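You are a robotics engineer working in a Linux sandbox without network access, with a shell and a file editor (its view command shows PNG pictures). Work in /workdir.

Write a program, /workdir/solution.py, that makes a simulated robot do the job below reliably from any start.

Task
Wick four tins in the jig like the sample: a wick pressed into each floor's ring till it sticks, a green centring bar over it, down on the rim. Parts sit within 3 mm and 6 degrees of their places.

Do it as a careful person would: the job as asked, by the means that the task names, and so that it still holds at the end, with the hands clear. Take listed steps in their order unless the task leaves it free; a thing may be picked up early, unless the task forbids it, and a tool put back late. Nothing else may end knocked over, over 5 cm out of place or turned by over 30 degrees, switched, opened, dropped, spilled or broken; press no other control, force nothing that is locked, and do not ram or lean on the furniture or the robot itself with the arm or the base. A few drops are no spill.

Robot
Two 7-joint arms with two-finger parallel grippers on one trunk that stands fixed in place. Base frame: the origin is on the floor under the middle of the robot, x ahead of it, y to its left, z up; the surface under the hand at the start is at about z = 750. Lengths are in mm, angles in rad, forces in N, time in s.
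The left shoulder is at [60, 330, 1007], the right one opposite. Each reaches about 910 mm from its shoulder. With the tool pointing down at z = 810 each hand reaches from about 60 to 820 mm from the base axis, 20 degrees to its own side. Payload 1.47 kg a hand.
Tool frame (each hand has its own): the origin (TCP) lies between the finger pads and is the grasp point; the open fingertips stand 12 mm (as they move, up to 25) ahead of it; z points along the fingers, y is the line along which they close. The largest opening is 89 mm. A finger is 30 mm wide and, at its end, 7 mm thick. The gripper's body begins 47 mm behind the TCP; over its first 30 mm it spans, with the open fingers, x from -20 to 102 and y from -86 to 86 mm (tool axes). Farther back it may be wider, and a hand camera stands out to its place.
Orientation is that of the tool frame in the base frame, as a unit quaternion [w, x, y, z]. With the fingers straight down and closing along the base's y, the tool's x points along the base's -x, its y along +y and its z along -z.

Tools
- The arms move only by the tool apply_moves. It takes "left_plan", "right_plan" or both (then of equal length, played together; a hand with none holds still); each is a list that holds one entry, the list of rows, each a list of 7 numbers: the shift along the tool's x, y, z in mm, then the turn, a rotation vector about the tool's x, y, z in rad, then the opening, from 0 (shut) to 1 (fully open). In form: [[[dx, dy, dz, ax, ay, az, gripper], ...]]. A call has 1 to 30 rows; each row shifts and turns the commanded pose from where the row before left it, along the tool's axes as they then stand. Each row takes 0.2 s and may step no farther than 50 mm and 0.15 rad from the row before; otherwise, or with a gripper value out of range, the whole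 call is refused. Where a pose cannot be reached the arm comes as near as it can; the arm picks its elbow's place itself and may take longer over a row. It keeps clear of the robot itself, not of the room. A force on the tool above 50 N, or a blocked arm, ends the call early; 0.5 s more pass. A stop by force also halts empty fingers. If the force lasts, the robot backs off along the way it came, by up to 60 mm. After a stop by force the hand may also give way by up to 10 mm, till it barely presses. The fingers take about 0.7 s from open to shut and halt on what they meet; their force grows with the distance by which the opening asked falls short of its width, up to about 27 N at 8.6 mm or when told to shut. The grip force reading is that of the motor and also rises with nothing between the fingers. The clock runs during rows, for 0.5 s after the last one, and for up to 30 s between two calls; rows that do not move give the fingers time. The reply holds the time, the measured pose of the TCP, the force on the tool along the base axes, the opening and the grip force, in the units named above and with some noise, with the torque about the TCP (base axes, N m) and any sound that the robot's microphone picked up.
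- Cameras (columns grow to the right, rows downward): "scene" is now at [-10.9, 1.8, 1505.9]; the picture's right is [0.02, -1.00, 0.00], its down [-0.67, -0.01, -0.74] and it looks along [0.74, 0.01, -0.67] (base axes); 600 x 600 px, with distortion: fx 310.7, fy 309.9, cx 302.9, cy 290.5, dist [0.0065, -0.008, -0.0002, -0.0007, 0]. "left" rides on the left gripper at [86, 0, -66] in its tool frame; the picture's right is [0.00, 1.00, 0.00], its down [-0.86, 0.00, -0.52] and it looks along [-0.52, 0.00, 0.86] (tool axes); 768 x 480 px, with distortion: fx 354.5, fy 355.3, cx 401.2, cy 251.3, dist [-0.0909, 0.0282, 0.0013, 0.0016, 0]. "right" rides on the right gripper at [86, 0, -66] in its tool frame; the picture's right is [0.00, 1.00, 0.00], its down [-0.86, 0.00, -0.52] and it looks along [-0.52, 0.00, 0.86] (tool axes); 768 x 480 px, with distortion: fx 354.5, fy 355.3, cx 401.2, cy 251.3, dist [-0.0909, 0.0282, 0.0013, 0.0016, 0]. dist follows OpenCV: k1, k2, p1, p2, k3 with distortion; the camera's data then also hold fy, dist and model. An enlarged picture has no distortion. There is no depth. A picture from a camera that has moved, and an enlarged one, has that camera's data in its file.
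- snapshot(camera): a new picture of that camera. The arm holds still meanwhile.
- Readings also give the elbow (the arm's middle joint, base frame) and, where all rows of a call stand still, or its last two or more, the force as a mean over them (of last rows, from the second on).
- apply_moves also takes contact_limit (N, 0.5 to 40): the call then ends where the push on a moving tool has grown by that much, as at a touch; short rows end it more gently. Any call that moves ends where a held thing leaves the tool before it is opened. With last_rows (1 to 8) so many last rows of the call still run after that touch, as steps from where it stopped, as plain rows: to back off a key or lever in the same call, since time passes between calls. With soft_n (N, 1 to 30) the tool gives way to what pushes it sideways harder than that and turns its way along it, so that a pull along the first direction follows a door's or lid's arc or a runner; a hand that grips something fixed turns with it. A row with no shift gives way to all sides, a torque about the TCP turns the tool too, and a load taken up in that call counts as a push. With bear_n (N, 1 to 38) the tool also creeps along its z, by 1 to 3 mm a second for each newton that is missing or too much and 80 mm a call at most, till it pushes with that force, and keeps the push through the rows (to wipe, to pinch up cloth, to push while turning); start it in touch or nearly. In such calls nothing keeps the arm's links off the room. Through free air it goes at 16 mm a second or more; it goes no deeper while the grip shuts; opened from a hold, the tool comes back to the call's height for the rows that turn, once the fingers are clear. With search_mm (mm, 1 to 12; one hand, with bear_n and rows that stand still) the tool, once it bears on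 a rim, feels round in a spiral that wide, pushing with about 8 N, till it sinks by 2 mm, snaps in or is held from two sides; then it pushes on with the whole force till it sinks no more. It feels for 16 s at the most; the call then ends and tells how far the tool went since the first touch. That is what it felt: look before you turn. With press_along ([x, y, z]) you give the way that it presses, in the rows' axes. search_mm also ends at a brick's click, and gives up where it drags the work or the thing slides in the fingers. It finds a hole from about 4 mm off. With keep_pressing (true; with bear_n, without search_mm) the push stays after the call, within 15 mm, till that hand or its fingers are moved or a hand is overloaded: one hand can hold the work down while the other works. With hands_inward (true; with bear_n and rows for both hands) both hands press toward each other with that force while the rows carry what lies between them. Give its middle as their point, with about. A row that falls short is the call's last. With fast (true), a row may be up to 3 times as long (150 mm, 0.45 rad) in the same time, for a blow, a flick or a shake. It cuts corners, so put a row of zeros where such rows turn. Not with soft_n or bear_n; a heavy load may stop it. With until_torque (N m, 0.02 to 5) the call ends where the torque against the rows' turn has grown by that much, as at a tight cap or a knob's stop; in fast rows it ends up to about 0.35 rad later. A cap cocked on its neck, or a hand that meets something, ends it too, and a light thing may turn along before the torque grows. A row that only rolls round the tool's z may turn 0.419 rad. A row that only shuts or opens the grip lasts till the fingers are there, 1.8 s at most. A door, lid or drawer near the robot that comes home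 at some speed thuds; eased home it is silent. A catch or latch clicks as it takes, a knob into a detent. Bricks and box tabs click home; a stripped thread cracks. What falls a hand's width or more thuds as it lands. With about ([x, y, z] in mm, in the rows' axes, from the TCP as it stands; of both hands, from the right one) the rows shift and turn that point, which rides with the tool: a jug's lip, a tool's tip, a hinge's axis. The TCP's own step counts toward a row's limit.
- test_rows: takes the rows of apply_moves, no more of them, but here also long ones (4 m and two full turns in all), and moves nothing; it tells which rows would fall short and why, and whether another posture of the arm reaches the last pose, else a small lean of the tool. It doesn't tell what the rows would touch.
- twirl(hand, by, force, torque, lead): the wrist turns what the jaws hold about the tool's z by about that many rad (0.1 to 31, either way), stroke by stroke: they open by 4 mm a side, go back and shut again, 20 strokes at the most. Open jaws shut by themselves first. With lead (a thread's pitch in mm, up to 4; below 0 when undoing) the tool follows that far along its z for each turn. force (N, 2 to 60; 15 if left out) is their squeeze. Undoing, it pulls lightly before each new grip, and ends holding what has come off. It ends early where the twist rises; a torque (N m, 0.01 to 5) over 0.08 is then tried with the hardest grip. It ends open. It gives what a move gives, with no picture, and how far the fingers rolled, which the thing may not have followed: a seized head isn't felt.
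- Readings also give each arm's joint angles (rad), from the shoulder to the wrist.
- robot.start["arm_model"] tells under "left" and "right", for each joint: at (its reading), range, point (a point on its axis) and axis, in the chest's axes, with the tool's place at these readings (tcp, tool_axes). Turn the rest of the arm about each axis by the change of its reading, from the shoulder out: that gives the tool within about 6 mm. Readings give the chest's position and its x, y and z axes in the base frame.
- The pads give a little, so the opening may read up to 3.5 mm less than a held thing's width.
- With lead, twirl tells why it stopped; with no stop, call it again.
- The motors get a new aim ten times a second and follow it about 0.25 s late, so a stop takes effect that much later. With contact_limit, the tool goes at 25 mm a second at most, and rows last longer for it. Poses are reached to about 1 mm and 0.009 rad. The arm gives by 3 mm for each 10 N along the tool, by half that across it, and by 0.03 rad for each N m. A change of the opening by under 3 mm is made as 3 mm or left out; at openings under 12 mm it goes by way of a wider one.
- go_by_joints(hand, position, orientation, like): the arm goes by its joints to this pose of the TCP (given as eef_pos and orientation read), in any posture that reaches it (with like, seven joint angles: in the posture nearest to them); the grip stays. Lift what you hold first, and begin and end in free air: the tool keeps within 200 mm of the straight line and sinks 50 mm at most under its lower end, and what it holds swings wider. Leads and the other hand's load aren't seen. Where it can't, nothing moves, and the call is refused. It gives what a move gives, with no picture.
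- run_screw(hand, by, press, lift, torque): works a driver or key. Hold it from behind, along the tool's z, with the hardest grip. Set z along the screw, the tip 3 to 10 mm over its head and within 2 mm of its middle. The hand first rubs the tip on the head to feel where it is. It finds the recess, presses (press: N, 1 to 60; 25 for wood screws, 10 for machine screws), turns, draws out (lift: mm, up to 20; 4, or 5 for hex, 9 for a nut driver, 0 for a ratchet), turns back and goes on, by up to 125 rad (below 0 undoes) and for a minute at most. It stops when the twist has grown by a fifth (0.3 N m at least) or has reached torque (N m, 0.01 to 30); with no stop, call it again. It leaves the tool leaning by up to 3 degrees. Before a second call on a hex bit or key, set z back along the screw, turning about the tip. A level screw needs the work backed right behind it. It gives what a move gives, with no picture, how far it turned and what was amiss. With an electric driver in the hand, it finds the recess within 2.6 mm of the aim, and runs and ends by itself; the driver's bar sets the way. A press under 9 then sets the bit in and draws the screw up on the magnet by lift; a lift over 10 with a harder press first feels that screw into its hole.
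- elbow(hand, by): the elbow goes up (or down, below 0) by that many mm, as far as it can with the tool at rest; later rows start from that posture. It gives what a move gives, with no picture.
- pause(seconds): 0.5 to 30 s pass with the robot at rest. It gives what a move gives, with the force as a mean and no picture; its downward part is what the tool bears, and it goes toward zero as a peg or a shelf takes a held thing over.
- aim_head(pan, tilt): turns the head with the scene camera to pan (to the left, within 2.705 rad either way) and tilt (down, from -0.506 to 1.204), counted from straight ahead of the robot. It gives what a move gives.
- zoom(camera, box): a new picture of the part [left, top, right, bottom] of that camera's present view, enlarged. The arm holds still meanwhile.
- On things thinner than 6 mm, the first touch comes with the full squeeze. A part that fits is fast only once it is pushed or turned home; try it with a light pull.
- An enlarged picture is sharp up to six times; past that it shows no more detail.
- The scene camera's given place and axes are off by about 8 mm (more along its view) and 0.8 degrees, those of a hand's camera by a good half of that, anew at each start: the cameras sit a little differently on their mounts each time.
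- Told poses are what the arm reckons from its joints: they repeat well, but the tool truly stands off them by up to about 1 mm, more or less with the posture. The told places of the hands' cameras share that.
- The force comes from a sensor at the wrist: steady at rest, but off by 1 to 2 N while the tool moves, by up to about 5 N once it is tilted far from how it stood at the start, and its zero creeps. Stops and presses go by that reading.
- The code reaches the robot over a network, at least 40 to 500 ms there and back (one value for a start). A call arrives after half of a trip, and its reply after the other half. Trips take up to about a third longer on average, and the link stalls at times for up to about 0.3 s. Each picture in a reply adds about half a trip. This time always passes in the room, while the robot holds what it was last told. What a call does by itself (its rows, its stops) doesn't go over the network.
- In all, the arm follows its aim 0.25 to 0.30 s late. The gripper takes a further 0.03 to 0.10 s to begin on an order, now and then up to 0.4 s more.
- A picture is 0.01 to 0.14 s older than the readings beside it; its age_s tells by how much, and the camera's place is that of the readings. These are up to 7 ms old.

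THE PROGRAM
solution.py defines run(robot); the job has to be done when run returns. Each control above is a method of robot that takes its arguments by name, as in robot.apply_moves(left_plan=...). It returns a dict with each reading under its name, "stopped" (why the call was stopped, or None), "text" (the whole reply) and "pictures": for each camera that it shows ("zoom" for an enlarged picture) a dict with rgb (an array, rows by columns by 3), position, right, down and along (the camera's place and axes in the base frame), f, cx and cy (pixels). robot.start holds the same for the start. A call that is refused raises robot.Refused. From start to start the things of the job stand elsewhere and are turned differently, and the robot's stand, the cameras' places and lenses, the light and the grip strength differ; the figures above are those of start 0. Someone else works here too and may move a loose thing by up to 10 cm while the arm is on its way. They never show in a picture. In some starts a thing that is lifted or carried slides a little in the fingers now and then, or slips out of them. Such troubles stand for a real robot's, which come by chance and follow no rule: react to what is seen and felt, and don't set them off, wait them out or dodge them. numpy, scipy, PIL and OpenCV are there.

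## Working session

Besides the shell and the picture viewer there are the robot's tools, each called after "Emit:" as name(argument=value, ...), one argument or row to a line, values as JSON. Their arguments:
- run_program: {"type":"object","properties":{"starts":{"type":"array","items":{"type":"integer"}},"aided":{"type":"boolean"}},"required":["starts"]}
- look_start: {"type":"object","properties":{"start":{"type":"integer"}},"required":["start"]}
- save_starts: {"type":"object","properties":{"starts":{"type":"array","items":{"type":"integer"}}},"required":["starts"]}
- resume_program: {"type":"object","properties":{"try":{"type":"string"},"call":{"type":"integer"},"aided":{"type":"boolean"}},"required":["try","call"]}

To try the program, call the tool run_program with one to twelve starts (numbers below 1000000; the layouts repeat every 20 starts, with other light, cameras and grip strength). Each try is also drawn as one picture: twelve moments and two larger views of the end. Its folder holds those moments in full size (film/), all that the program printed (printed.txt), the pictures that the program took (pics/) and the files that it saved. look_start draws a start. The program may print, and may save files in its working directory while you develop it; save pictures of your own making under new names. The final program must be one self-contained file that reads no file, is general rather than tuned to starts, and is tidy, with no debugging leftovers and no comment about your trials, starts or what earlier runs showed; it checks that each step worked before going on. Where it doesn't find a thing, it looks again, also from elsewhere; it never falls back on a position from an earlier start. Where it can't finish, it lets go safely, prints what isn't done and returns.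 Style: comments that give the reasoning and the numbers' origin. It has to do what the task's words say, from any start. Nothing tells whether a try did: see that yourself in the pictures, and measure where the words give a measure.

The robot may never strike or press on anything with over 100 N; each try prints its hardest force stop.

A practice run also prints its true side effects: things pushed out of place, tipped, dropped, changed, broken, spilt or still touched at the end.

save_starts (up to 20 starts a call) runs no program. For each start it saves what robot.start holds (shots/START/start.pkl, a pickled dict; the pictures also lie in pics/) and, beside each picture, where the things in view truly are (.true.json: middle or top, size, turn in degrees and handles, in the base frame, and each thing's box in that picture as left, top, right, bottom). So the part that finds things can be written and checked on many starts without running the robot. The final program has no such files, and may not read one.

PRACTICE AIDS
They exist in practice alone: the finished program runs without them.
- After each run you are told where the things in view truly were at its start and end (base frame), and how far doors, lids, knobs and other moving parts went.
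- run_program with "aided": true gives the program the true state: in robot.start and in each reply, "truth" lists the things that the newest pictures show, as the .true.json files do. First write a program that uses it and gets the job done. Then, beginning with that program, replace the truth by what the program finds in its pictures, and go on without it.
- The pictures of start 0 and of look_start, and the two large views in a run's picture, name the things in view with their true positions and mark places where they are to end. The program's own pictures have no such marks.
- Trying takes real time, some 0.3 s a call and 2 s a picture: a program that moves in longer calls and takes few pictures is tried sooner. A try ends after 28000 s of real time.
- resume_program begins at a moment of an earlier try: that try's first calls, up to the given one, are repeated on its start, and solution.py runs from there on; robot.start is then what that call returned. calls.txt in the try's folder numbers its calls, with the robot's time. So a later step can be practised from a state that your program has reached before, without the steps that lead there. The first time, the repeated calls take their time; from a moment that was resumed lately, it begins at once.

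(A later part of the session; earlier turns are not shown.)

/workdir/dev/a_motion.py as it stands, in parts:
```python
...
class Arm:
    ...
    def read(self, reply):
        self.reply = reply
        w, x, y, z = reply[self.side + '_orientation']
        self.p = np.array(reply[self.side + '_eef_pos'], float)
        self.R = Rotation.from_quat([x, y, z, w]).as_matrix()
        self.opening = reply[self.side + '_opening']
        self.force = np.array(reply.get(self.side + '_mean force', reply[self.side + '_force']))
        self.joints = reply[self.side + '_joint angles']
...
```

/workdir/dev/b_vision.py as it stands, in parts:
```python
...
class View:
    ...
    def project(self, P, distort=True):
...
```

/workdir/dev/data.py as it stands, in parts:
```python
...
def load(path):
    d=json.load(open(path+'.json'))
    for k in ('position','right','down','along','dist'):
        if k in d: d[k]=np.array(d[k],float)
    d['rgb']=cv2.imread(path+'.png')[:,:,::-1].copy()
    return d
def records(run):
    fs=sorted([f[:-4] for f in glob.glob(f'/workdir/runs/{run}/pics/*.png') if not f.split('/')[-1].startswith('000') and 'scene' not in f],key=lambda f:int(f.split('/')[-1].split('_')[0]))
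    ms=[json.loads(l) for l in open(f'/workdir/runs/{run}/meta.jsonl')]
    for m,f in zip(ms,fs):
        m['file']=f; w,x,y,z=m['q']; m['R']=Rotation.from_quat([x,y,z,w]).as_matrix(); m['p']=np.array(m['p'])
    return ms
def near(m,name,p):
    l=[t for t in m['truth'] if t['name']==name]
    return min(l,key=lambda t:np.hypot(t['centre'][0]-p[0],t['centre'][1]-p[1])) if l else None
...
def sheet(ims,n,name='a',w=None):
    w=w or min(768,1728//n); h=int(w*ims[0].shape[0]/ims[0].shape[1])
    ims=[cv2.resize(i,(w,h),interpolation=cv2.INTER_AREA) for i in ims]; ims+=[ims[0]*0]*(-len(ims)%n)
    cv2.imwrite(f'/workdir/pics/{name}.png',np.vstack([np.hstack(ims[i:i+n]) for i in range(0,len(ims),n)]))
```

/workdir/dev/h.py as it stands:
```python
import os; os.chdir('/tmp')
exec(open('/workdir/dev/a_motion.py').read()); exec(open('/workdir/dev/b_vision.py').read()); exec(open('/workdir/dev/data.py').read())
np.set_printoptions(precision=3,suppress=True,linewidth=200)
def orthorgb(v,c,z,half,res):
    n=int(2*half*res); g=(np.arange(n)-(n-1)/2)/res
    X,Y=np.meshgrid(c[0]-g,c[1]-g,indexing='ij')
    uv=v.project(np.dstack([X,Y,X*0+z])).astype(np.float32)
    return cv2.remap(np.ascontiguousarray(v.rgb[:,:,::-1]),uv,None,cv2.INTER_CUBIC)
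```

```bash
cd /workdir; for r in runs/00[5-9]* runs/01[0-4]* runs/01[5-9]* runs/02[0-3]*; do echo "== $r"; head -c 1100 $r/printed.txt; done
```

```text
== runs/005_start19
go right [ 350. -400. 1000.] -> [ 350.6 -399.2 1000.1] F [0.0, 0.0, 0.1] open 88.8 0.1 stop None t 2.4 []
go left [400. 200. 950.] -> [399.4 200.2 949.6] F [-0.4, 0.1, 0.3] open 88.8 0.0 stop None t 5.2 []
go left [331. 216. 900.] -> [331.4 216.2 899.4] F [-0.2, 0.1, 0.2] open 88.8 0.1 stop None t 8.1 []
    {'name': 'candle tin', 'centre': [331.0, 216.0, 771.0], 'size': [58.0, 58.0, 42.0], 'yaw': -157.0, 'tilt': 0, 'foot_top_z': [750.0, 792.0]}
go left [331. 216. 790.] -> [330.4 215.6 789.4] F [-0.1, -0.2, 0.2] open 88.8 0.0 stop None t 9.8 []
go left [331. 216. 790.] -> [330.3 215.6 789.5] F [0.0, -0.1, 0.3] open 58.1 27.8 stop None t 11.5 []
go left [331. 216. 830.] -> [330.7 216.  829.3] F [-0.3, 0.3, 0.2] open 58.1 27.6 stop None t 12.2 []
    {'name': 'candle tin', 'centre': [331.0, 216.0, 811.0], 'size': [58.0, 58.0, 42.0], 'yaw': -158.0, 'tilt': 0, 'foot_top_z': [790.0, 832.0]}
go left [467.5 187.5 840. ] -> [467.9 188.2 839.5] F [-0.2, 0.0, -0.1] open 58.1 27.6 stop None t 14.0 []
go left [467.5 187.5 815. ] -> [467.9 187.7 814.5] F [-0.2, 0.3, 0.1] open 58.1 28.0 stop None == runs/006_start19
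go left [467.3 187.2 898. ] -> [466.2 187.4 899.1] F [0.0, 0.1, 0.1] open 26.7 0.0 stop None t 57.7 []
    {'name': 'candle tin', 'centre': [467.0, 187.0, 783.0], 'size': [58.0, 58.0, 42.0], 'yaw': -158.0, 'tilt': 0, 'foot_top_z': [762.0, 804.0]}
    {'name': 'tabbed wick', 'centre': [467.0, 187.0, 803.0], 'size': [15.0, 15.0, 76.0], 'yaw': -88.0, 'tilt': 0, 'foot_top_z': [765.0, 841.0]}
go left [467.3 187.2 838. ] -> [467.5 187.3 838.8] F [-0.3, -0.1, 0.3] open 26.7 0.1 stop None t 58.9 []
go left [467.3 187.2 838. ] -> [466.6 187.7 838.2] F [0.0, 0.0, 0.1] open 2.3 24.4 stop None t 60.1 []
go left [467.3 187.2 840. ] -> [466.6 187.4 840. ] F [0.0, -0.2, 0.2] open 2.3 24.4 stop None t 61.5 []
go left [467.3 187.2 842. ] -> [466.5 187.3 842. ] F [-0.2, 0.1, 0.1] open 2.3 24.4 stop None t 62.9 []
go left [467.3 187.2 844. ] -> [466.5 187.4 843.9] F [-0.4, 0.2, 0.4] open 2.3 24.5 stop None t 64.2 []
    {'name': 'candle tin', 'centre': [467.0, 187.0, 783.0], 'size': [58.0, 58.0, 42.0], 'yaw': -158.0, 'tilt': 0, 'foot_top_z': [762.0, 804.0]}
    {'name': 'tabbed wick', 'centre': [467.0,== runs/007_start19
go left [467.3 187.2 838. ] -> [466.8 187.8 837.6] F [-0.4, -0.2, 0.5] open 26.7 0.0 stop None t 95.2 []
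go left [467.3 187.2 838. ] -> [466.9 187.9 837.6] F [-0.2, -0.4, 0.2] open 2.3 23.8 stop None t 96.3 []
go left [467.3 187.2 840. ] -> [466.7 187.9 839.9] F [-0.1, 0.3, 0.2] open 2.3 24.0 stop None t 97.7 []
go left [467.3 187.2 842. ] -> [466.7 187.9 841.8] F [-0.2, 0.2, 0.3] open 2.3 24.2 stop None t 99.1 []
go left [467.3 187.2 844. ] -> [466.6 188.1 843.8] F [-0.1, 0.2, 0.4] open 2.3 24.1 stop None t 100.5 []
go left [467.3 187.2 846. ] -> [466.7 187.7 845.3] F [-0.1, 0.1, 0.6] open 2.3 24.9 stop None t 101.9 []
    {'name': 'candle tin', 'centre': [467.0, 187.0, 783.0], 'size': [58.0, 58.0, 42.0], 'yaw': -158.0, 'tilt': 0, 'foot_top_z': [762.0, 804.0]}
    {'name': 'tabbed wick', 'centre': [467.0, 187.0, 811.0], 'size': [15.0, 15.0, 76.0], 'yaw': -91.0, 'tilt': 0, 'foot_top_z': [773.0, 849.0]}
== runs/008_start19
go left [467.3 187.2 920. ] -> [467.1 187.5 919.6] F [-0.1, -0.1, 0.3] open 88.8 0.1 stop None t 95.0 []
go left [447.3 187.2 930. ] -> [447.1 187.7 931. ] F [-0.4, -0.1, 0.3] open 88.8 0.0 stop None t 96.5 []
go left [447.3 187.2 900. ] -> [447.5 187.4 900. ] F [0.0, -0.2, 0.6] open 88.8 0.0 stop None t 97.3 []
go left [447.3 187.2 930. ] -> [447. 188. 930.] F [0.2, -0.1, 0.5] open 88.8 0.0 stop None t 98.3 []
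go left [467.3 127.2 930. ] -> [467.6 127.2 929.9] F [0.2, -0.1, 0.3] open 88.8 0.1 stop None t 101.2 []
go left [467.3 127.2 880. ] -> [467.6 127.6 879.9] F [0.0, 0.0, 0.1] open 88.8 0.2 stop None t 102.2 []
go left [467.3 127.2 930. ] -> [467.1 128.1 929.7] F [-0.3, 0.4, 0.1] open 88.8 0.0 stop None t 103.4 []
go left [467.3 127.2 930. ] -> [467.4 127.3 930.6] F [-0.3, -0.1, 0.0] open 88.8 0.1 stop None t 104.8 []
go left [467.3 127.2 885. ] -> [467.3 127.7 885.3] F [0.0, 0.3, 0.5] open 88.8 0.1 stop None t 105.6 []
go left [467.3 127.2 930. ] -> [467.  128.2 930.1] F [0.3, 0.3, -0.2] open 88.8 0.2 stop None t 106.6 []
go left [712. 107. 930.] -> [711.3 106.9 928.9] F [-0.1,== runs/009_start19
go left [523.3 -27.  900. ] -> [524.1 -26.7 898.8] F [0.0, 0.5, 0.2] open 13.5 0.1 stop None t 21.1 []
go left [523.3 -27.  805. ] -> [523.1 -27.  804.4] F [-0.1, 0.1, 0.3] open 13.5 0.0 stop None t 22.5 []
go left [523.3 -27.  805. ] -> [523.2 -26.7 804.6] F [-0.4, 0.7, 0.0] open 2.3 24.5 stop None t 23.5 []
go left [523.3 -27.  880. ] -> [522.2 -26.3 880. ] F [-0.2, -0.1, 0.0] open 2.3 24.8 stop None t 24.5 []
go left [467.5 187.3 880. ] -> [467.1 187.8 879.9] F [-0.3, -0.4, 0.4] open 2.3 24.9 stop None t 26.1 []
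go left [467.5 187.3 816. ] -> [467.6 187.7 815.7] F [-0.1, 0.1, 0.5] open 2.3 24.7 stop None t 27.1 []
    {'name': 'candle tin', 'centre': [468.0, 187.0, 783.0], 'size': [58.0, 58.0, 42.0], 'yaw': -158.0, 'tilt': 0, 'foot_top_z': [762.0, 804.0]}
    {'name': 'tabbed wick', 'centre': [468.0, 187.0, 807.0], 'size': [15.0, 15.0, 76.0], 'yaw': -89.0, 'tilt': 0, 'foot_top_z': [769.0, 845.0]}
=== depth 2
go left [467.5 187.3 812. ] -> [467.6 187.8 811.7] F [0.1, 0.1, -0.1] open 2.3 24.5 stop None t 28.3 []
go left [466.9 187.5 810. ] -> [467.  187.8 811.3] F [1.0, 0.4, 2.9] op== runs/010_start19
go left [467.5 187.3 813. ] -> [466.5 188.5 813.5] F [-0.2, 0.3, 0.2] open 0.0 22.9 stop None t 29.8 []
=== n 1
go left [467.5 187.3 813. ] -> [466.  188.3 809.6] F [-0.3, 0.0, 0.3] open 0.0 23.1 stop None t 32.4 []
[-0.22, 0.24, 0.16] [0.0, -0.05, 0.0]
     [(' tin', [468.0, 187.0, 783.0], 0, 762.0)]
go left [466.  188.3 816.6] -> [466.6 187.4 816.7] F [0.0, 0.2, 0.0] open 0.0 22.3 stop None t 34.0 []
     [(' tin', [468.0, 187.0, 783.0], 0, 762.0)]
go left [467.5 187.3 813. ] -> [467.6 188.1 813. ] F [-0.1, 0.0, 0.1] open 0.0 22.5 stop None t 35.1 []
=== n 1.5
go left [467.5 187.3 813. ] -> [467.2 188.  806.8] F [-0.3, 0.4, 0.6] open 0.0 23.2 stop None t 37.7 []
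[-0.14, 0.06, 0.19] [-0.06, -0.05, 0.0]
     [(' tin', [468.0, 187.0, 783.0], 0, 762.0)]
go left [467.2 188.  813.8] -> [467.4 188.2 813.7] F [-0.2, 0.3, 0.2] open 0.0 23.2 stop None t 39.2 []
     [(' tin', [468.0, 187.0, 783.0], 0, 762.0)]
go left [467.5 187.3 813. ] -> [467.4 187.1 812.8] F [-0.2, 0.4, 0.1] open 0.0 23.0 stop None t 40.1 []
=== n 2
go left [467.5 187.3 813. ] -> [467.4 187.1 805.2] F [-0.3, 0.4, 0.1] ope== runs/011_start19
go left [523.3 -27.  900. ] -> [524.1 -26.7 898.8] F [0.0, 0.5, 0.2] open 13.5 0.1 stop None t 21.1 []
go left [523.3 -27.  805. ] -> [523.1 -27.  804.4] F [-0.1, 0.1, 0.3] open 13.5 0.0 stop None t 22.5 []
go left [523.3 -27.  805. ] -> [523.2 -26.7 804.6] F [-0.4, 0.7, 0.0] open 2.3 24.5 stop None t 23.5 []
go left [523.3 -27.  880. ] -> [522.2 -26.3 880. ] F [-0.2, -0.1, 0.0] open 2.3 24.8 stop None t 24.5 []
go left [467.5 187.3 880. ] -> [467.1 187.8 879.9] F [-0.3, -0.4, 0.4] open 2.3 24.9 stop None t 26.1 []
go left [467.5 187.3 816. ] -> [467.6 187.7 815.7] F [-0.1, 0.1, 0.5] open 2.3 24.7 stop None t 27.1 []
go left [467.5 187.3 813. ] -> [467.6 188.  812.9] F [0.0, 0.1, 0.0] open 2.3 23.8 stop None t 28.1 []
=== n 1
go left [467.5 187.3 813. ] -> [467.3 187.9 811.2] F [-0.7, 0.5, 2.4] open 2.3 24.7 stop None t 30.7 []
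[-0.35, 0.16, 0.85] [-0.02, 0.0, 0.0]
     [(' tin', [468.0, 187.0, 783.0], 0, 762.0), ('wick', [468.0, 187.0, 803.0], 0, 765.0)]
go left [467.3 187.9 818.2] -> [467.7 188.2 817.2] F [-0.2, 0.2, -0.1] open 2.3 24.5 stop None t 32.2 []
     [(' tin', [469.0, 18== runs/012_start19
go left [467.5 187.3 813. ] -> [466.4 188.5 810.4] F [-0.2, 0.5, 0.4] open 0.0 23.0 stop None t 32.0 []
[-0.21, 0.26, 0.15]
go left [466.4 188.5 814.4] -> [466.  188.5 814.3] F [-0.1, 0.4, 0.0] open 0.0 22.9 stop None t 33.0 []
go left [467.5 187.3 817. ] -> [468.4 186.4 817.3] F [-0.1, 0.1, -0.1] open 0.0 22.8 stop None t 34.1 []
     [(' tin', [468.0, 187.0, 783.0], 0, 762.0)]
go left [467.5 187.3 812. ] -> [468.4 186.6 812.3] F [0.1, 0.1, 0.1] open 0.0 22.2 stop None t 35.4 []
STUCK False
go left [469.  187.3 812. ] -> [469.3 186.7 812.2] F [0.2, -0.1, 0.2] open 0.0 22.6 stop None t 37.2 []
SIDE 1.5 [0.07, 0.02, 0.2] [0.01, 0.02, 0.0]
     [(' tin', [468.0, 187.0, 783.0], 0, 762.0)]
go left [467.5 187.3 812. ] -> [467.8 186.5 812.4] F [-0.2, 0.2, -0.2] open 0.0 23.3 stop None t 38.1 []
go left [467.5 187.3 817. ] -> [467.5 186.6 817.1] F [-0.1, 0.1, 0.3] open 0.0 22.4 stop None t 39.3 []
     [(' tin', [468.0, 187.0, 783.0], 0, 762.0)]
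go left [467.5 187.3 812. ] -> [467.9 186.7 811.7] F [0.0, 0.2, 0.5] open 0.0 22.7 stop None t 40.6 []
STUCK False
go left [467.5 187.3 822. ] -> [== runs/013_start19
go left [523.3 -27.  900. ] -> [523.2 -25.5 899.3] F [-0.2, 0.6, -0.3] open 13.5 0.1 stop None t 21.9 []
go left [523.3 -27.  805. ] -> [523.5 -26.5 804.8] F [-0.5, -0.2, 0.3] open 13.5 0.1 stop None t 24.1 []
go left [523.3 -27.  805. ] -> [523.5 -26.3 804.7] F [-0.5, 0.4, 0.1] open 2.3 24.0 stop None t 25.1 []
go left [523.3 -27.  880. ] -> [522.7 -26.6 879. ] F [-0.2, 0.1, -0.3] open 2.3 24.2 stop None t 26.1 []
go left [467.5 187.3 880. ] -> [467.8 187.  879.6] F [-0.2, -0.1, -0.1] open 2.3 24.6 stop None t 28.4 []
go left [467.5 187.3 816. ] -> [468.2 186.9 816.3] F [-0.3, 0.0, 0.3] open 2.3 24.2 stop None t 29.4 []
go left [467.5 187.3 813. ] -> [467.7 188.1 813.2] F [-0.1, 0.3, 0.4] open 2.3 24.4 stop None t 31.2 []
go left [467.5 187.3 813. ] -> [467.4 188.2 811.2] F [-0.2, 0.3, 0.4] open 2.3 24.6 stop None t 33.4 []
[-0.2, 0.3, 0.4] [-0.03, 0.3, 0.45]
go left [467.4 188.2 815.2] -> [467.2 188.1 814.5] F [-0.2, 0.0, 0.2] open 2.3 24.2 stop None t 34.3 []
go left [467.5 187.3 817. ] -> [467.1 187.4 817. ] F [-0.1, 0.1, 0.2] open 2.3 24.2 stop None t 35.3 []
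     [(' tin', [468== runs/014_start19
go left [523.3 -27.  900. ] -> [524.1 -26.7 898.8] F [0.0, 0.5, 0.2] open 13.5 0.1 stop None t 21.1 []
go left [523.3 -27.  805. ] -> [523.1 -27.  804.4] F [-0.1, 0.1, 0.3] open 13.5 0.0 stop None t 22.5 []
go left [523.3 -27.  805. ] -> [523.2 -26.7 804.6] F [-0.4, 0.7, 0.0] open 2.3 24.5 stop None t 23.5 []
go left [523.3 -27.  880. ] -> [522.2 -26.3 880. ] F [-0.2, -0.1, 0.0] open 2.3 24.8 stop None t 24.5 []
go left [467.5 187.3 880. ] -> [467.1 187.8 879.9] F [-0.3, -0.4, 0.4] open 2.3 24.9 stop None t 26.1 []
go left [467.5 187.3 816. ] -> [467.6 187.7 815.7] F [-0.1, 0.1, 0.5] open 2.3 24.8 stop None t 27.1 []
go left [467.5 187.3 813. ] -> [467.6 188.  812.9] F [0.0, 0.1, 0.0] open 2.3 23.9 stop None t 28.1 []
go left [467.5 187.3 813. ] -> [467.7 187.8 811.1] F [-0.8, 0.4, 2.4] open 2.3 24.8 stop None t 30.3 []
[-0.8, 0.4, 2.4] [-0.69, 0.4, 1.84]
go left [467.7 187.8 815.1] -> [467.2 187.9 814.1] F [0.1, 0.1, 0.1] open 2.3 24.5 stop None t 31.3 []
go left [467.5 187.3 817. ] -> [467.5 186.8 817. ] F [-0.6, 0.5, -0.1] open 2.3 25.1 stop None t 32.2 []
     [(' tin', [468.0, 1== runs/015_start39
[331.0, 216.0, 771.0] [523. -27.] [{'name': 'wicking jig', 'centre': [515.0, 140.0, 761.0], 'size': [185.0, 185.0, 22.0], 'yaw': -90.0, 'tilt': 0, 'foot_top_z': [750.0, 772.0]}]
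go right [ 350. -400. 1000.] -> [ 349.1 -400.4  999.7] F [-0.2, 0.3, 0.3] open 88.7 0.0 stop None t 2.0 []
go left [400. 200. 950.] -> [399.7 199.9 949.6] F [-0.1, -0.1, 0.0] open 88.7 0.0 stop None t 4.9 []
go left [331. 216. 900.] -> [331.3 215.8 899.7] F [0.3, 0.0, -0.4] open 88.7 0.1 stop None t 8.0 []
go left [331. 216. 790.] -> [330.1 215.4 789.8] F [-0.5, 0.2, -0.2] open 88.7 0.0 stop None t 9.5 []
go left [331. 216. 790.] -> [330.4 215.4 789.8] F [0.0, -0.1, -0.2] open 0.0 22.4 stop None t 11.0 []
go left [331. 216. 830.] -> [330.6 215.6 828.8] F [-0.1, -0.1, -0.1] open 0.0 23.2 stop None t 11.9 []
go left [467.5 187.5 840. ] -> [467.6 187.7 839.5] F [-0.1, 0.0, 0.2] open 0.0 22.7 stop None t 13.4 []
go left [467.5 187.5 815. ] -> [466.9 186.7 814.1] F [0.0, -0.1, 0.0] open 0.0 22.4 stop None t 14.3 []
go left [467.5 187.5 790. ] -> [467.3 187.8 788.6] F [0.2, -0.1, 0.0] open 0.0 22.8 stop None t 18.5== runs/015_start59
[331.0, 216.0, 771.0] [523. -27.] [{'name': 'wicking jig', 'centre': [515.0, 140.0, 761.0], 'size': [185.0, 185.0, 22.0], 'yaw': -90.0, 'tilt': 0, 'foot_top_z': [750.0, 772.0]}]
go right [ 350. -400. 1000.] -> [ 349.6 -400.   999.9] F [0.3, 0.2, 0.2] open 88.9 0.1 stop None t 2.0 []
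go left [400. 200. 950.] -> [399.7 200.2 950.5] F [0.2, 0.2, 0.1] open 88.9 0.1 stop None t 4.9 []
go left [331. 216. 900.] -> [331.1 215.9 899.8] F [0.1, 0.1, -0.3] open 88.9 0.1 stop None t 8.0 []
go left [331. 216. 790.] -> [330.5 215.9 790.3] F [-0.1, -0.1, 0.1] open 88.9 0.1 stop None t 9.5 []
go left [331. 216. 790.] -> [330.4 216.  790.3] F [0.0, 0.0, 0.1] open 58.1 27.5 stop None t 11.3 []
go left [331. 216. 830.] -> [331.  216.  830.1] F [-0.2, 0.1, -0.3] open 58.1 28.0 stop None t 12.2 []
go left [467.5 187.5 840. ] -> [467.7 188.2 840. ] F [0.5, 0.1, 0.0] open 58.1 28.0 stop None t 13.7 []
go left [467.5 187.5 815. ] -> [467.8 187.4 815.5] F [0.1, 0.2, -0.5] open 58.1 27.6 stop None t 14.6 []
go left [467.5 187.5 790. ] -> [467.3 187.4 802.4] F [0.0, 0.1, 0.3] open 58.1 27.9 stop stopped in row== runs/016_start10
Traceback (most recent call last):
  File "solution.py", line 223, in run
    def run(robot): Aided(robot).run()
                    ~~~~~~~~~~~~~~~~^^
  File "solution.py", line 143, in run
    p=at(L.shoulder+rad*heading(az),1080); L.swing(p,L.yaw_for(p,.5),-.2); s.snap('survey',L)
                                                                           ~~~~~~^^^^^^^^^^^^
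  File "solution.py", line 117, in snap
    r=s.r.snapshot(camera=a.side); s.note(tag,a,r); return r
                                   ~~~~~~^^^^^^^^^
  File "solution.py", line 114, in note
    s.meta.write(json.dumps(dict(tag=tag,t=r['t'],side=a.side,p=r[a.side+'_eef_pos'],q=r[a.side+'_orientation'],opening=r[a.side+'_opening'],truth=r['truth']))+'\n'); s.meta.flush()
                                           ~^^^^^
KeyError: 't'
== runs/016_start59
Traceback (most recent call last):
  File "solution.py", line 223, in run
    def run(robot): Aided(robot).run()
                    ~~~~~~~~~~~~~~~~^^
  File "solution.py", line 143, in run
    p=at(L.shoulder+rad*heading(az),1080); L.swing(p,L.yaw_for(p,.5),-.2); s.snap('survey',L)
                                                                           ~~~~~~^^^^^^^^^^^^
  File "solution.py", line 117, in snap
    r=s.r.snapshot(camera=a.side); s.note(tag,a,r); return r
                                   ~~~~~~^^^^^^^^^
  File "solution.py", line 114, in note
    s.meta.write(json.dumps(dict(tag=tag,t=r['t'],side=a.side,p=r[a.side+'_eef_pos'],q=r[a.side+'_orientation'],opening=r[a.side+'_opening'],truth=r['truth']))+'\n'); s.meta.flush()
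                                           ~^^^^^
KeyError: 't'
== runs/017_start59
TIN trouble None ([563.0, 93.0, 800.0], -95.0, 0) [562.4  91.8 823.3] 58.1
TIN trouble None ([563.0, 189.0, 797.0], -151.0, 0) [562.9 187.6 823.5] 58.1
TIN trouble None ([467.0, 93.0, 796.0], 175.0, 1) [467.2  92.7 824.8] 57.8
wick lean 0.00 n 2.5 dz 6.9 f0 [ 0.09  0.08 -0.21] f1 [-0.03  0.41  1.97] ok False
wick lean 0.00 n 3.5 dz 6.8 f0 [ 0.09  0.08 -0.21] f1 [-0.12  0.36  3.24] ok True
wick lean 0.00 n 2.5 dz 6.5 f0 [ 0.09 -0.05 -0.06] f1 [0.06 0.07 2.15] ok False
wick lean 0.00 n 3.5 dz 6.3 f0 [ 0.09 -0.05 -0.06] f1 [-0.55  0.06  2.89] ok False
wick lean 0.00 n 4.5 dz 6.4 f0 [ 0.09 -0.05 -0.06] f1 [-1.54  0.53  3.93] ok False
wick lean 0.00 n 2.5 dz 6.8 f0 [ 0.11 -0.24 -0.18] f1 [-0.87  0.46  2.28] ok True
wick lean 0.00 n 2.5 dz 6.7 f0 [ 0.08 -0.27  0.02] f1 [ 0.36 -0.15  2.1 ] ok False
wick lean 0.00 n 3.5 dz 6.7 f0 [ 0.08 -0.27  0.02] f1 [-0.13  0.39  3.13] ok False
wick lean 0.00 n 4.5 dz 6.3 f0 [ 0.08 -0.27  0.02] f1 [-0.19 -0.24  4.05] ok False
bar op 17.9 dz 54.4 F [-0.2 -0.1  0.4] ([569.0, 107.0, 812.0], 90.0, 0) ([569.0, 102.0, 794.0], 154.0, 59)
    [562.  92.] ([566.0,== runs/018_start59
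4 1:-0.0/0.3/-5.1- 1.5:1.0/0.2/-5.1- 2:1.1/0.3/-5.5- 2.5:2.4/0.8/-5.3S 3:2.7/0.7/-5.5S 4:3.5/1.0/-5.4S 5:4.1/1.0/-5.3S 7:6.3/1.1/-5.2S 10:9.0/2.6/-5.4- 15:13.1/3.2/-5.5- 20:16.8/4.6/-5.6-
8 1:0.9/0.1/-5.2- 1.5:1.3/0.2/-5.5S 2:1.6/0.3/-5.6S 2.5:1.9/0.5/-5.3S 3:2.3/0.2/-5.5S 4:3.1/0.5/-5.5S 5:4.4/0.6/-5.5S 7:6.2/1.6/-5.7- 10:9.0/1.5/-5.6S 15:13.7/3.3/-5.4- 20:17.3/4.0/-6.6-
16 1:1.1/0.1/-5.2S 1.5:1.2/0.3/-5.1S 2:1.7/0.5/-5.2S 2.5:2.2/0.7/-5.2S 3:2.6/0.6/-5.4S 4:3.7/1.1/-5.2S 5:4.3/1.0/-5.4S 7:6.5/1.3/-5.1S 10:8.9/2.1/-5.4S 15:13.7/3.2/-5.3S 20:17.4/2.4/-5.4-
29 1:0.9/0.1/-5.1S 1.5:0.8/0.3/-5.3S 2:1.3/0.4/-5.3S 2.5:2.1/0.1/-5.3S 3:2.6/0.8/-5.1S 4:3.6/0.8/-5.2S 5:4.5/1.0/-5.4- 7:7.0/1.7/-5.3- 10:9.9/1.9/-5.4- 15:14.8/3.0/-5.8- 20:19.2/4.0/-6.7-
== runs/019_start59
1.5x25:1.4/0.5S 1.0x25:0.9/0.2S 2.5x12:2.2/0.9- 2.5x25:2.4/0.7- 2.5x6:2.3/0.4- 2.5x25:2.4/1.0- 1.5x12:1.2/0.3- 4x12:3.5/0.4- 1.5x25:1.3/0.2- 4x6:3.0/0.4- 1.5x25:1.3/0.2- ([515.0, 140.0, 761.0], -90.0, 0)
1.5x25:1.4/0.2- 2.5x25:2.5/0.6- 4x12:3.6/0.4- 2.5x25:2.4/0.2- 2.5x12:2.2/0.2- 1.5x25:1.4/0.2- 1.0x25:0.8/0.4- 4x6:3.2/0.2- 2.5x6:2.0/0.3- 1.5x12:1.1/0.2- 1.5x25:1.4/0.4- ([515.0, 140.0, 761.0], -90.0, 0)
1.5x25:1.6/0.3- 1.5x12:1.4/0.3S 1.0x25:1.1/0.2S 4x12:3.6/0.3- 1.5x25:1.4/0.2- 4x6:3.1/0.2- 2.5x25:2.3/0.5- 1.5x25:1.5/0.6- 2.5x12:2.0/0.5- 2.5x6:1.6/0.2- 2.5x25:2.3/0.3- ([515.0, 140.0, 761.0], -90.0, 0)
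1.5x25:-0.1/0.4- 1.0x25:-0.1/0.3- 1.5x12:0.0/0.3- 2.5x6:0.1/0.4- 2.5x12:0.0/0.3- 2.5x25:0.1/0.1- 2.5x25:0.1/0.2- 1.5x25:0.2/0.2- 4x12:0.1/0.3- 1.5x25:0.1/0.1- 4x6:0.2/0.1- ([515.0, 140.0, 761.0], -90.0, 0)
== runs/020_start59
1.5x25:1.4/0.5 52/51/0 | 2.5x25:2.5/0.2 85/52/34
1.5x25:1.5/0.1 47/47/0 | 2.5x25:2.4/0.3 86/51/35
1.5x25:1.5/0.2 52/52/0 | 2.5x25:2.3/0.5 52/52/0 | 4x12:3.9/0.7 86/52/34
1.5x25:1.5/0.2 51/52/0 | 2.5x25:2.4/0.4 86/51/35
== runs/021_start59
1x5:0.7/0.1 t0 4/0 | 1.2x25:1.2/0.2 t0 4/0 | 2.5x25:2.4/0.5 t0 5/0 | 1.2x25:1.1/0.3 t0 5/0 | 4x25:3.8/0.9 t0 5/0 | 1.2x25:1.2/0.1 t0 4/0 | 2.5x10:2.4/0.0 t0 4/0
0.0x0:-0.3/0.3 t0 5/0 | 1.2x25:1.1/0.2 t0 4/0 | 2.5x25:2.5/0.6 t0 4/0 | 1.2x25:1.2/0.2 t0 5/0 | 4x25:3.8/1.4 t0 5/0 | 1.2x25:1.3/0.2 t0 5/0 | 2.5x10:2.3/0.3 t0 5/0
1x10:0.9/0.2 t0 5/0 | 1.2x25:1.2/0.3 t0 3/0 | 2.5x25:2.4/0.5 t0 4/0 | 1.2x25:1.2/0.1 t0 3/0 | 4x25:3.7/1.1 t0 4/0 | 1.2x25:1.1/0.5 t0 4/0 | 2.5x10:2.1/0.1 t0 4/0
2.5x25:2.8/2.3 t0 0/0 | 1.2x25:1.3/0.1 t0 0/0 | 2.5x25:2.3/0.4 t0 5/0 | 1.2x25:1.2/0.2 t0 4/0 | 4x25:3.7/0.1 t0 5/0 | 1.2x25:1.2/0.1 t0 4/0 | 2.5x10:2.5/0.3 t0 5/0
== runs/022_start59
1.2:1.4S [0:0/0S] [6:0/0S] [7:1/0-] | 1.2:1.1S [0:0/0S] [6:0/0S] [7:0/0S] [8:3/0-] | 1.2:1.4- | 1.2:1.1- | 1.2:1.0- | 1.2:1.0-
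2.5:-0.1- | 2.5:-0.1- | 4:-0.0- | 4:0.0- | 8:4.1- | 1.2:-0.1- | 1.2:0.1-
Traceback (most recent call last):
  File "solution.py", line 242, in run
    L.line(L.aim,rest=20,bear_n=n); f=L.force; zp=L.p[2]
    ~~~~~~^^^^^^^^^^^^^^^^^^^^^^^^
  File "solution.py", line 72, in line
    return self.play(poses + poses[-1:]*rest, **options)
           ~~~~~~~~~^^^^^^^^^^^^^^^^^^^^^^^^^^^^^^^^^^^^
  File "solution.py", line 45, in play
    self.read(self.robot.apply_moves(**{self.side + '_plan': [self.rows(part)]}, **options))
              ~~~~~~~~~~~~~~~~~~~~~~^^^^^^^^^^^^^^^^^^^^^^^^^^^^^^^^^^^^^^^^^^^^^^^^^^^^^^^
8:7.7/1.8S <17/17> <34/34> <57/57> [7:0/0S] [9:0/0S] [12:0/0S]
4:3.7/0.8- | 4:3.7/0.7S <17/17> <34/34> <57/57> [7:0/0S] [9:4/0-] | 4:3.8/0.6- | 1.2:1.1/0.3S <17/17> <34/34> <57/57> [7:0/0S] [9:0/0S] [12:0/0-]
15:14.6/3.6- | 15:14.4/3.4- | 1.2:1.0/0.3- | 1.2:0.9/0.2-
2.5:2.5/0.2- | 2.5:2.1/0.1- | 2.5:2.6/0.4- | 1.2:1.3/0.4S <17/17> <34/34> <57/57> [7:0/0S] [9:0/0-]
```

```bash
cd /workdir; ls runs/024_start59 runs/018_start59; grep -h -i -o "\['[^]]*\]$" runs/02*/log.txt | sed 's/[-0-9.]\+/N/g' | sort | uniq -c | sort -rn | head -12
cat > dev/t3.py <<'E'
exec(open('/workdir/dev/h.py').read())
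ms=records('024_start59'); fix=np.array([-2.9,-1.17,-.6,.009,-.001,-.006])
V=lambda m:View(load(m['file']),m['p'],m['R'],m['opening'],fix)
rows=[[]]
ims=[]
k=0
for m in ms:
    if m['tag']=='tab': k=0
    if m['tag']=='rim':
        k+=1
        if k%2: continue
        v=V(m)
        zz,yy=np.meshgrid(np.arange(-20,-8,.06),np.arange(-4,4,.06),indexing='ij')
        P=m['p']+np.dstack([zz*0,yy,zz])@m['R'].T
        ims.append(cv2.remap(np.ascontiguousarray(v.rgb[:,:,::-1]),v.project(P).astype(np.float32),None,cv2.INTER_CUBIC))
print(len(ims))
ims=[cv2.convertScaleAbs(i,alpha=1.8) for i in ims]
sheet(ims,10,w=134)
E
python dev/t3.py
```

```text
runs/018_start59:
calls.txt
film
film.png
log.txt
meta.jsonl
pics
printed.txt
solution.py

runs/024_start59:
calls.txt
film
film.png
log.txt
meta.jsonl
pics
printed.txt
solution.py
      2 ['stopped in row N (left hand): the held thing left the tool; the commanded pose is now the measured one']
40
```

View /workdir/pics/a.png

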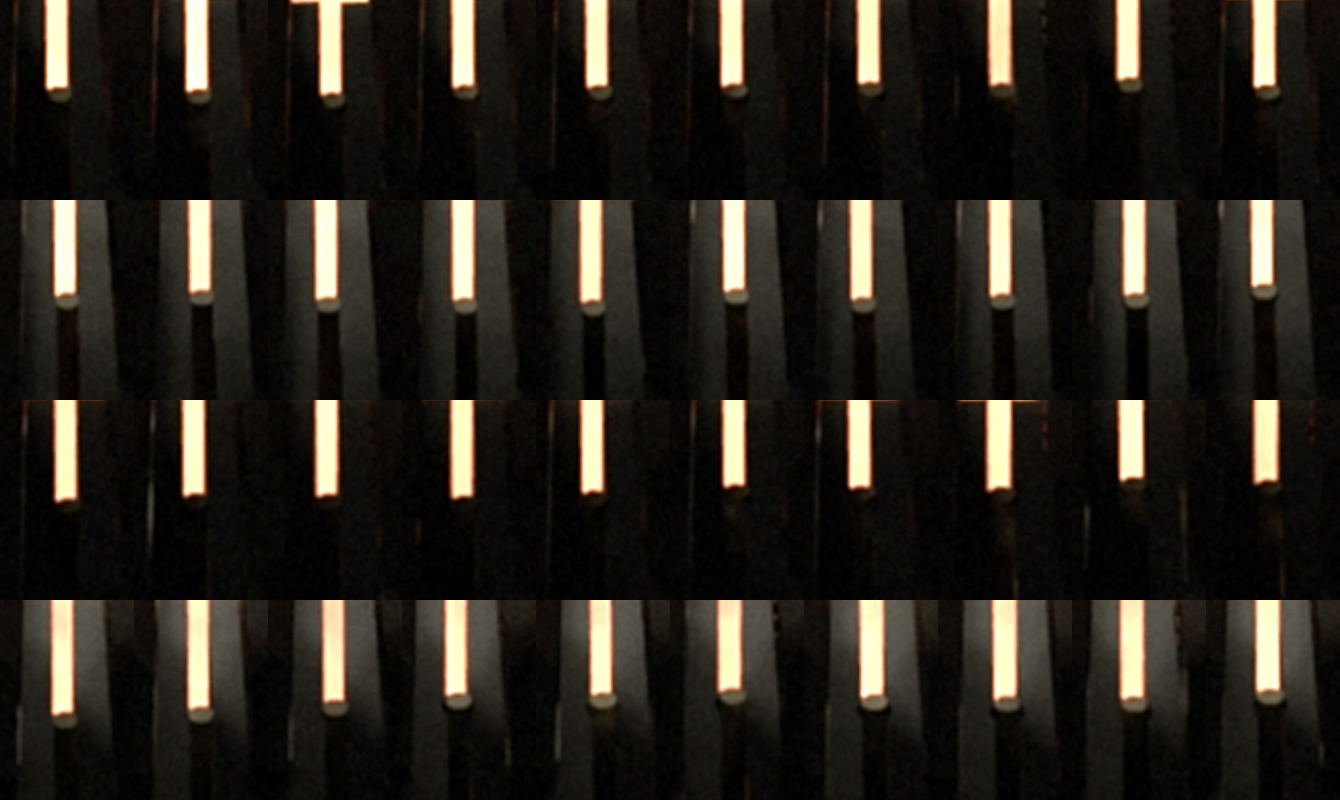

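```bash
cd /workdir; tail -22 runs/018_start59/solution.py
cat > dev/t3.py <<'E'
exec(open('/workdir/dev/h.py').read())
ms=records('024_start59'); fix=np.array([-2.9,-1.17,-.6,.009,-.001,-.006])
V=lambda m:View(load(m['file']),m['p'],m['R'],m['opening'],fix)
ims=[]
k=0
res="----------SSSSSSS---SSS-------SS--------"
for m in ms:
    if m['tag']=='tab': k=0
    if m['tag']=='rim':
        k+=1
        if k%2: continue
        v=V(m)
        xx,yy=np.meshgrid(np.arange(-16,6,.15),np.arange(-14,14,.15),indexing='ij')
        P=m['p']+np.dstack([xx,yy,xx*0+61.5])@m['R'].T
        im=cv2.remap(np.ascontiguousarray(v.rgb[:,:,::-1]),v.project(P).astype(np.float32),None,cv2.INTER_CUBIC)
        im=cv2.convertScaleAbs(im,alpha=200/np.percentile(im,90))
        cv2.putText(im,res[len(ims)],(3,16),0,.6,(0,0,255),2); ims.append(im)
sheet(ims,10,w=186)
E
python dev/t3.py
```

```text
        L.line(at(L.aim,950)); s.snap('after',L)
        p=L.aim; L.swing(p,L.yaw_for(p,2.5)); s.snap('after',L); s.r.snapshot(camera='scene')
def run(robot):
    s=Aided(robot); L,Rt=s.L,s.Rt
    T=s.truth
    tins,wicks,bars=[[np.array(t['centre']) for t in T if t['name']==n] for n in('candle tin','tabbed wick','centring bar')]
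    park=np.array([230,-560,1080.]); Rt.swing(park,Rt.yaw_for(park,.7))
    wicks.sort(key=L.radius); tins.sort(key=lambda p:-L.radius(p))
    for C,p,rows in zip(tins,wicks,(4,8,16,29)):
        L.grip=.25
        L.swing(at(p,900),L.yaw_for(p,.7)); L.line(at(p,820)); L.jaws(0.); z0=L.p[2]
        L.line(at(p,890)); L.swing(at(C,890),L.yaw_for(C,.7)); L.line(at(C,830)); s.snap('x',L)
        out=[]; stuck=False
        for n in (1,1.5,2,2.5,3,4,5,7,10,15,20):
            C=np.array(s.near('candle tin',C,L.reply['truth'])['centre']) if not stuck else C
            L.line(at(C,z0+3),step=5); L.line(at(C,z0-3.6),step=2,rest=2)
            L.line(L.aim,rest=rows if not stuck else 8,bear_n=n); f=L.force; zp=L.p[2]
            L.line(at(L.aim,zp+14),step=3)
            stuck=s.near('candle tin',C,L.reply['truth'])['centre'][2]>775
            out.append(f'{n}:{f[2]:.1f}/{np.hypot(*f[:2]):.1f}/{zp-z0:.1f}{"S" if stuck else "-"}')
        print(rows,' '.join(out))
        L.line(at(C,z0-4),step=2); L.jaws(.2); L.line(at(C,900))
```

View /workdir/pics/a.png

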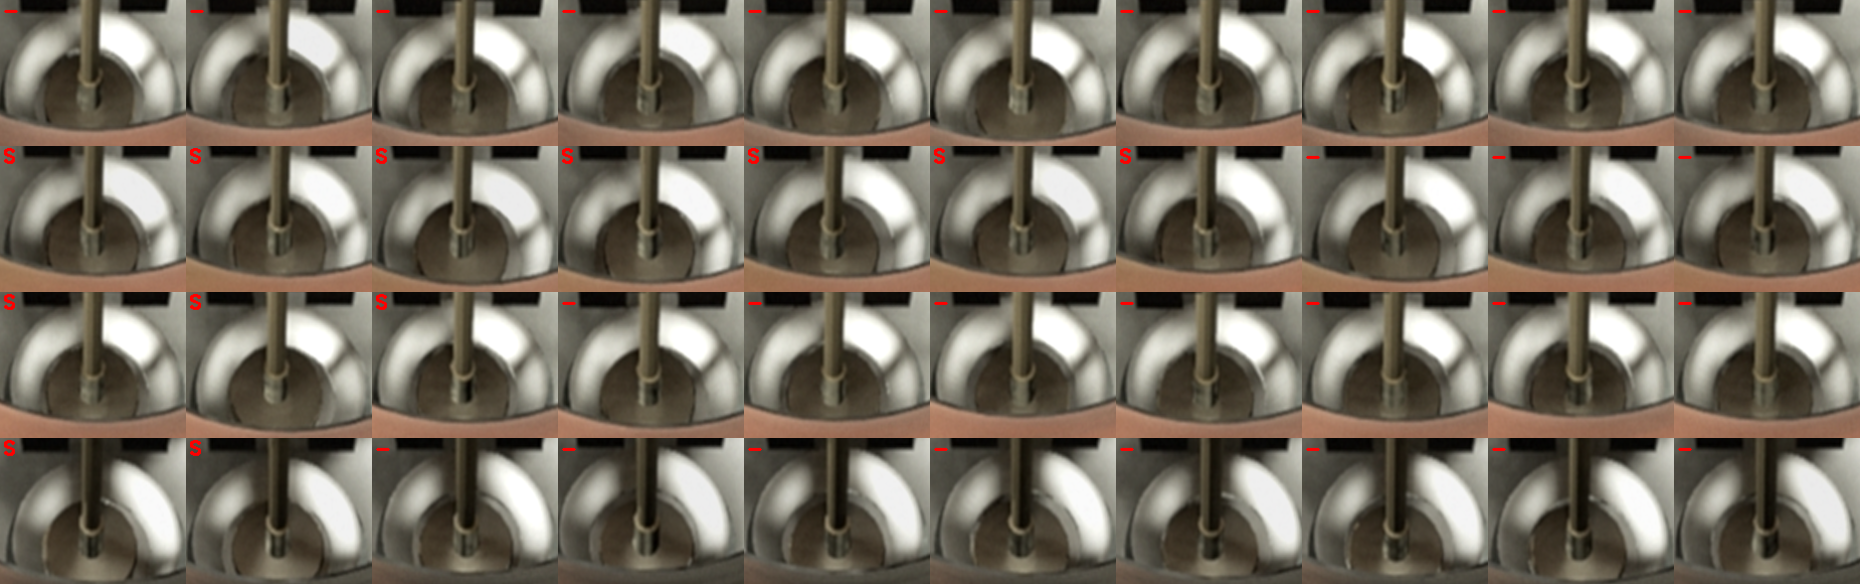

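```bash
cd /workdir; cat > dev/t3.py <<'E'
exec(open('/workdir/dev/h.py').read())
ms=records('024_start59'); fix=np.array([-2.9,-1.17,-.6,.009,-.001,-.006])
V=lambda m:View(load(m['file']),m['p'],m['R'],m['opening'],fix)
ims=[]
k=0;n=0
res="----------SSSSSSS---SSS-------SS--------"
for m in ms:
    if m['tag']=='tab': k=0
    if m['tag']=='rim':
        k+=1
        if k%2: continue
        v=V(m)
        xx,yy=np.meshgrid(np.arange(-16,6,.06),np.arange(-14,14,.06),indexing='ij')
        P=m['p']+np.dstack([xx,yy,xx*0+61.5])@m['R'].T
        im=cv2.remap(np.ascontiguousarray(v.rgb[:,:,::-1]),v.project(P).astype(np.float32),None,cv2.INTER_CUBIC)
        im=cv2.convertScaleAbs(im,alpha=220/np.percentile(im,90))
        cv2.putText(im,res[n]+str(n),(3,16),0,.6,(0,0,255),2)
        if n in(0,7,10,16,17,20,25,30,35): ims.append(im)
        n+=1
        t=near(m,'tabbed wick',m['p']); c=near(m,'candle tin',m['p'])
        if n%3==0: print(n-1,res[n-1],m['R'].T@(t['centre']-m['p']),t['tilt'],t['foot_top_z'],c['tilt'])
sheet(ims,3,w=467)
E
python dev/t3.py
```

```text
2 - [-0.943  0.384 24.599] 1 [752.0, 829.0] 0
5 - [-0.726  0.326 23.399] 1 [752.0, 829.0] 0
8 - [ 0.003  0.108 24.1  ] 1 [752.0, 829.0] 0
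11 S [-0.233  0.556 24.1  ] 0 [753.0, 829.0] 0
14 S [-0.377 -0.473 24.101] 0 [753.0, 829.0] 0
17 - [-0.244  0.786 23.997] 0 [753.0, 829.0] 0
20 S [-0.255  0.126 24.1  ] 0 [753.0, 829.0] 0
23 - [ 0.028  0.365 23.799] 0 [753.0, 829.0] 0
26 - [ 0.405  0.197 23.198] 1 [753.0, 829.0] 0
29 - [-0.621 -0.148 23.202] 1 [753.0, 829.0] 0
32 - [ 1.447  0.447 23.799] 0 [753.0, 829.0] 0
35 - [ 0.588  0.177 23.3  ] 1 [753.0, 829.0] 0
38 - [ 1.436 -0.185 23.202] 1 [752.0, 829.0] 0
```

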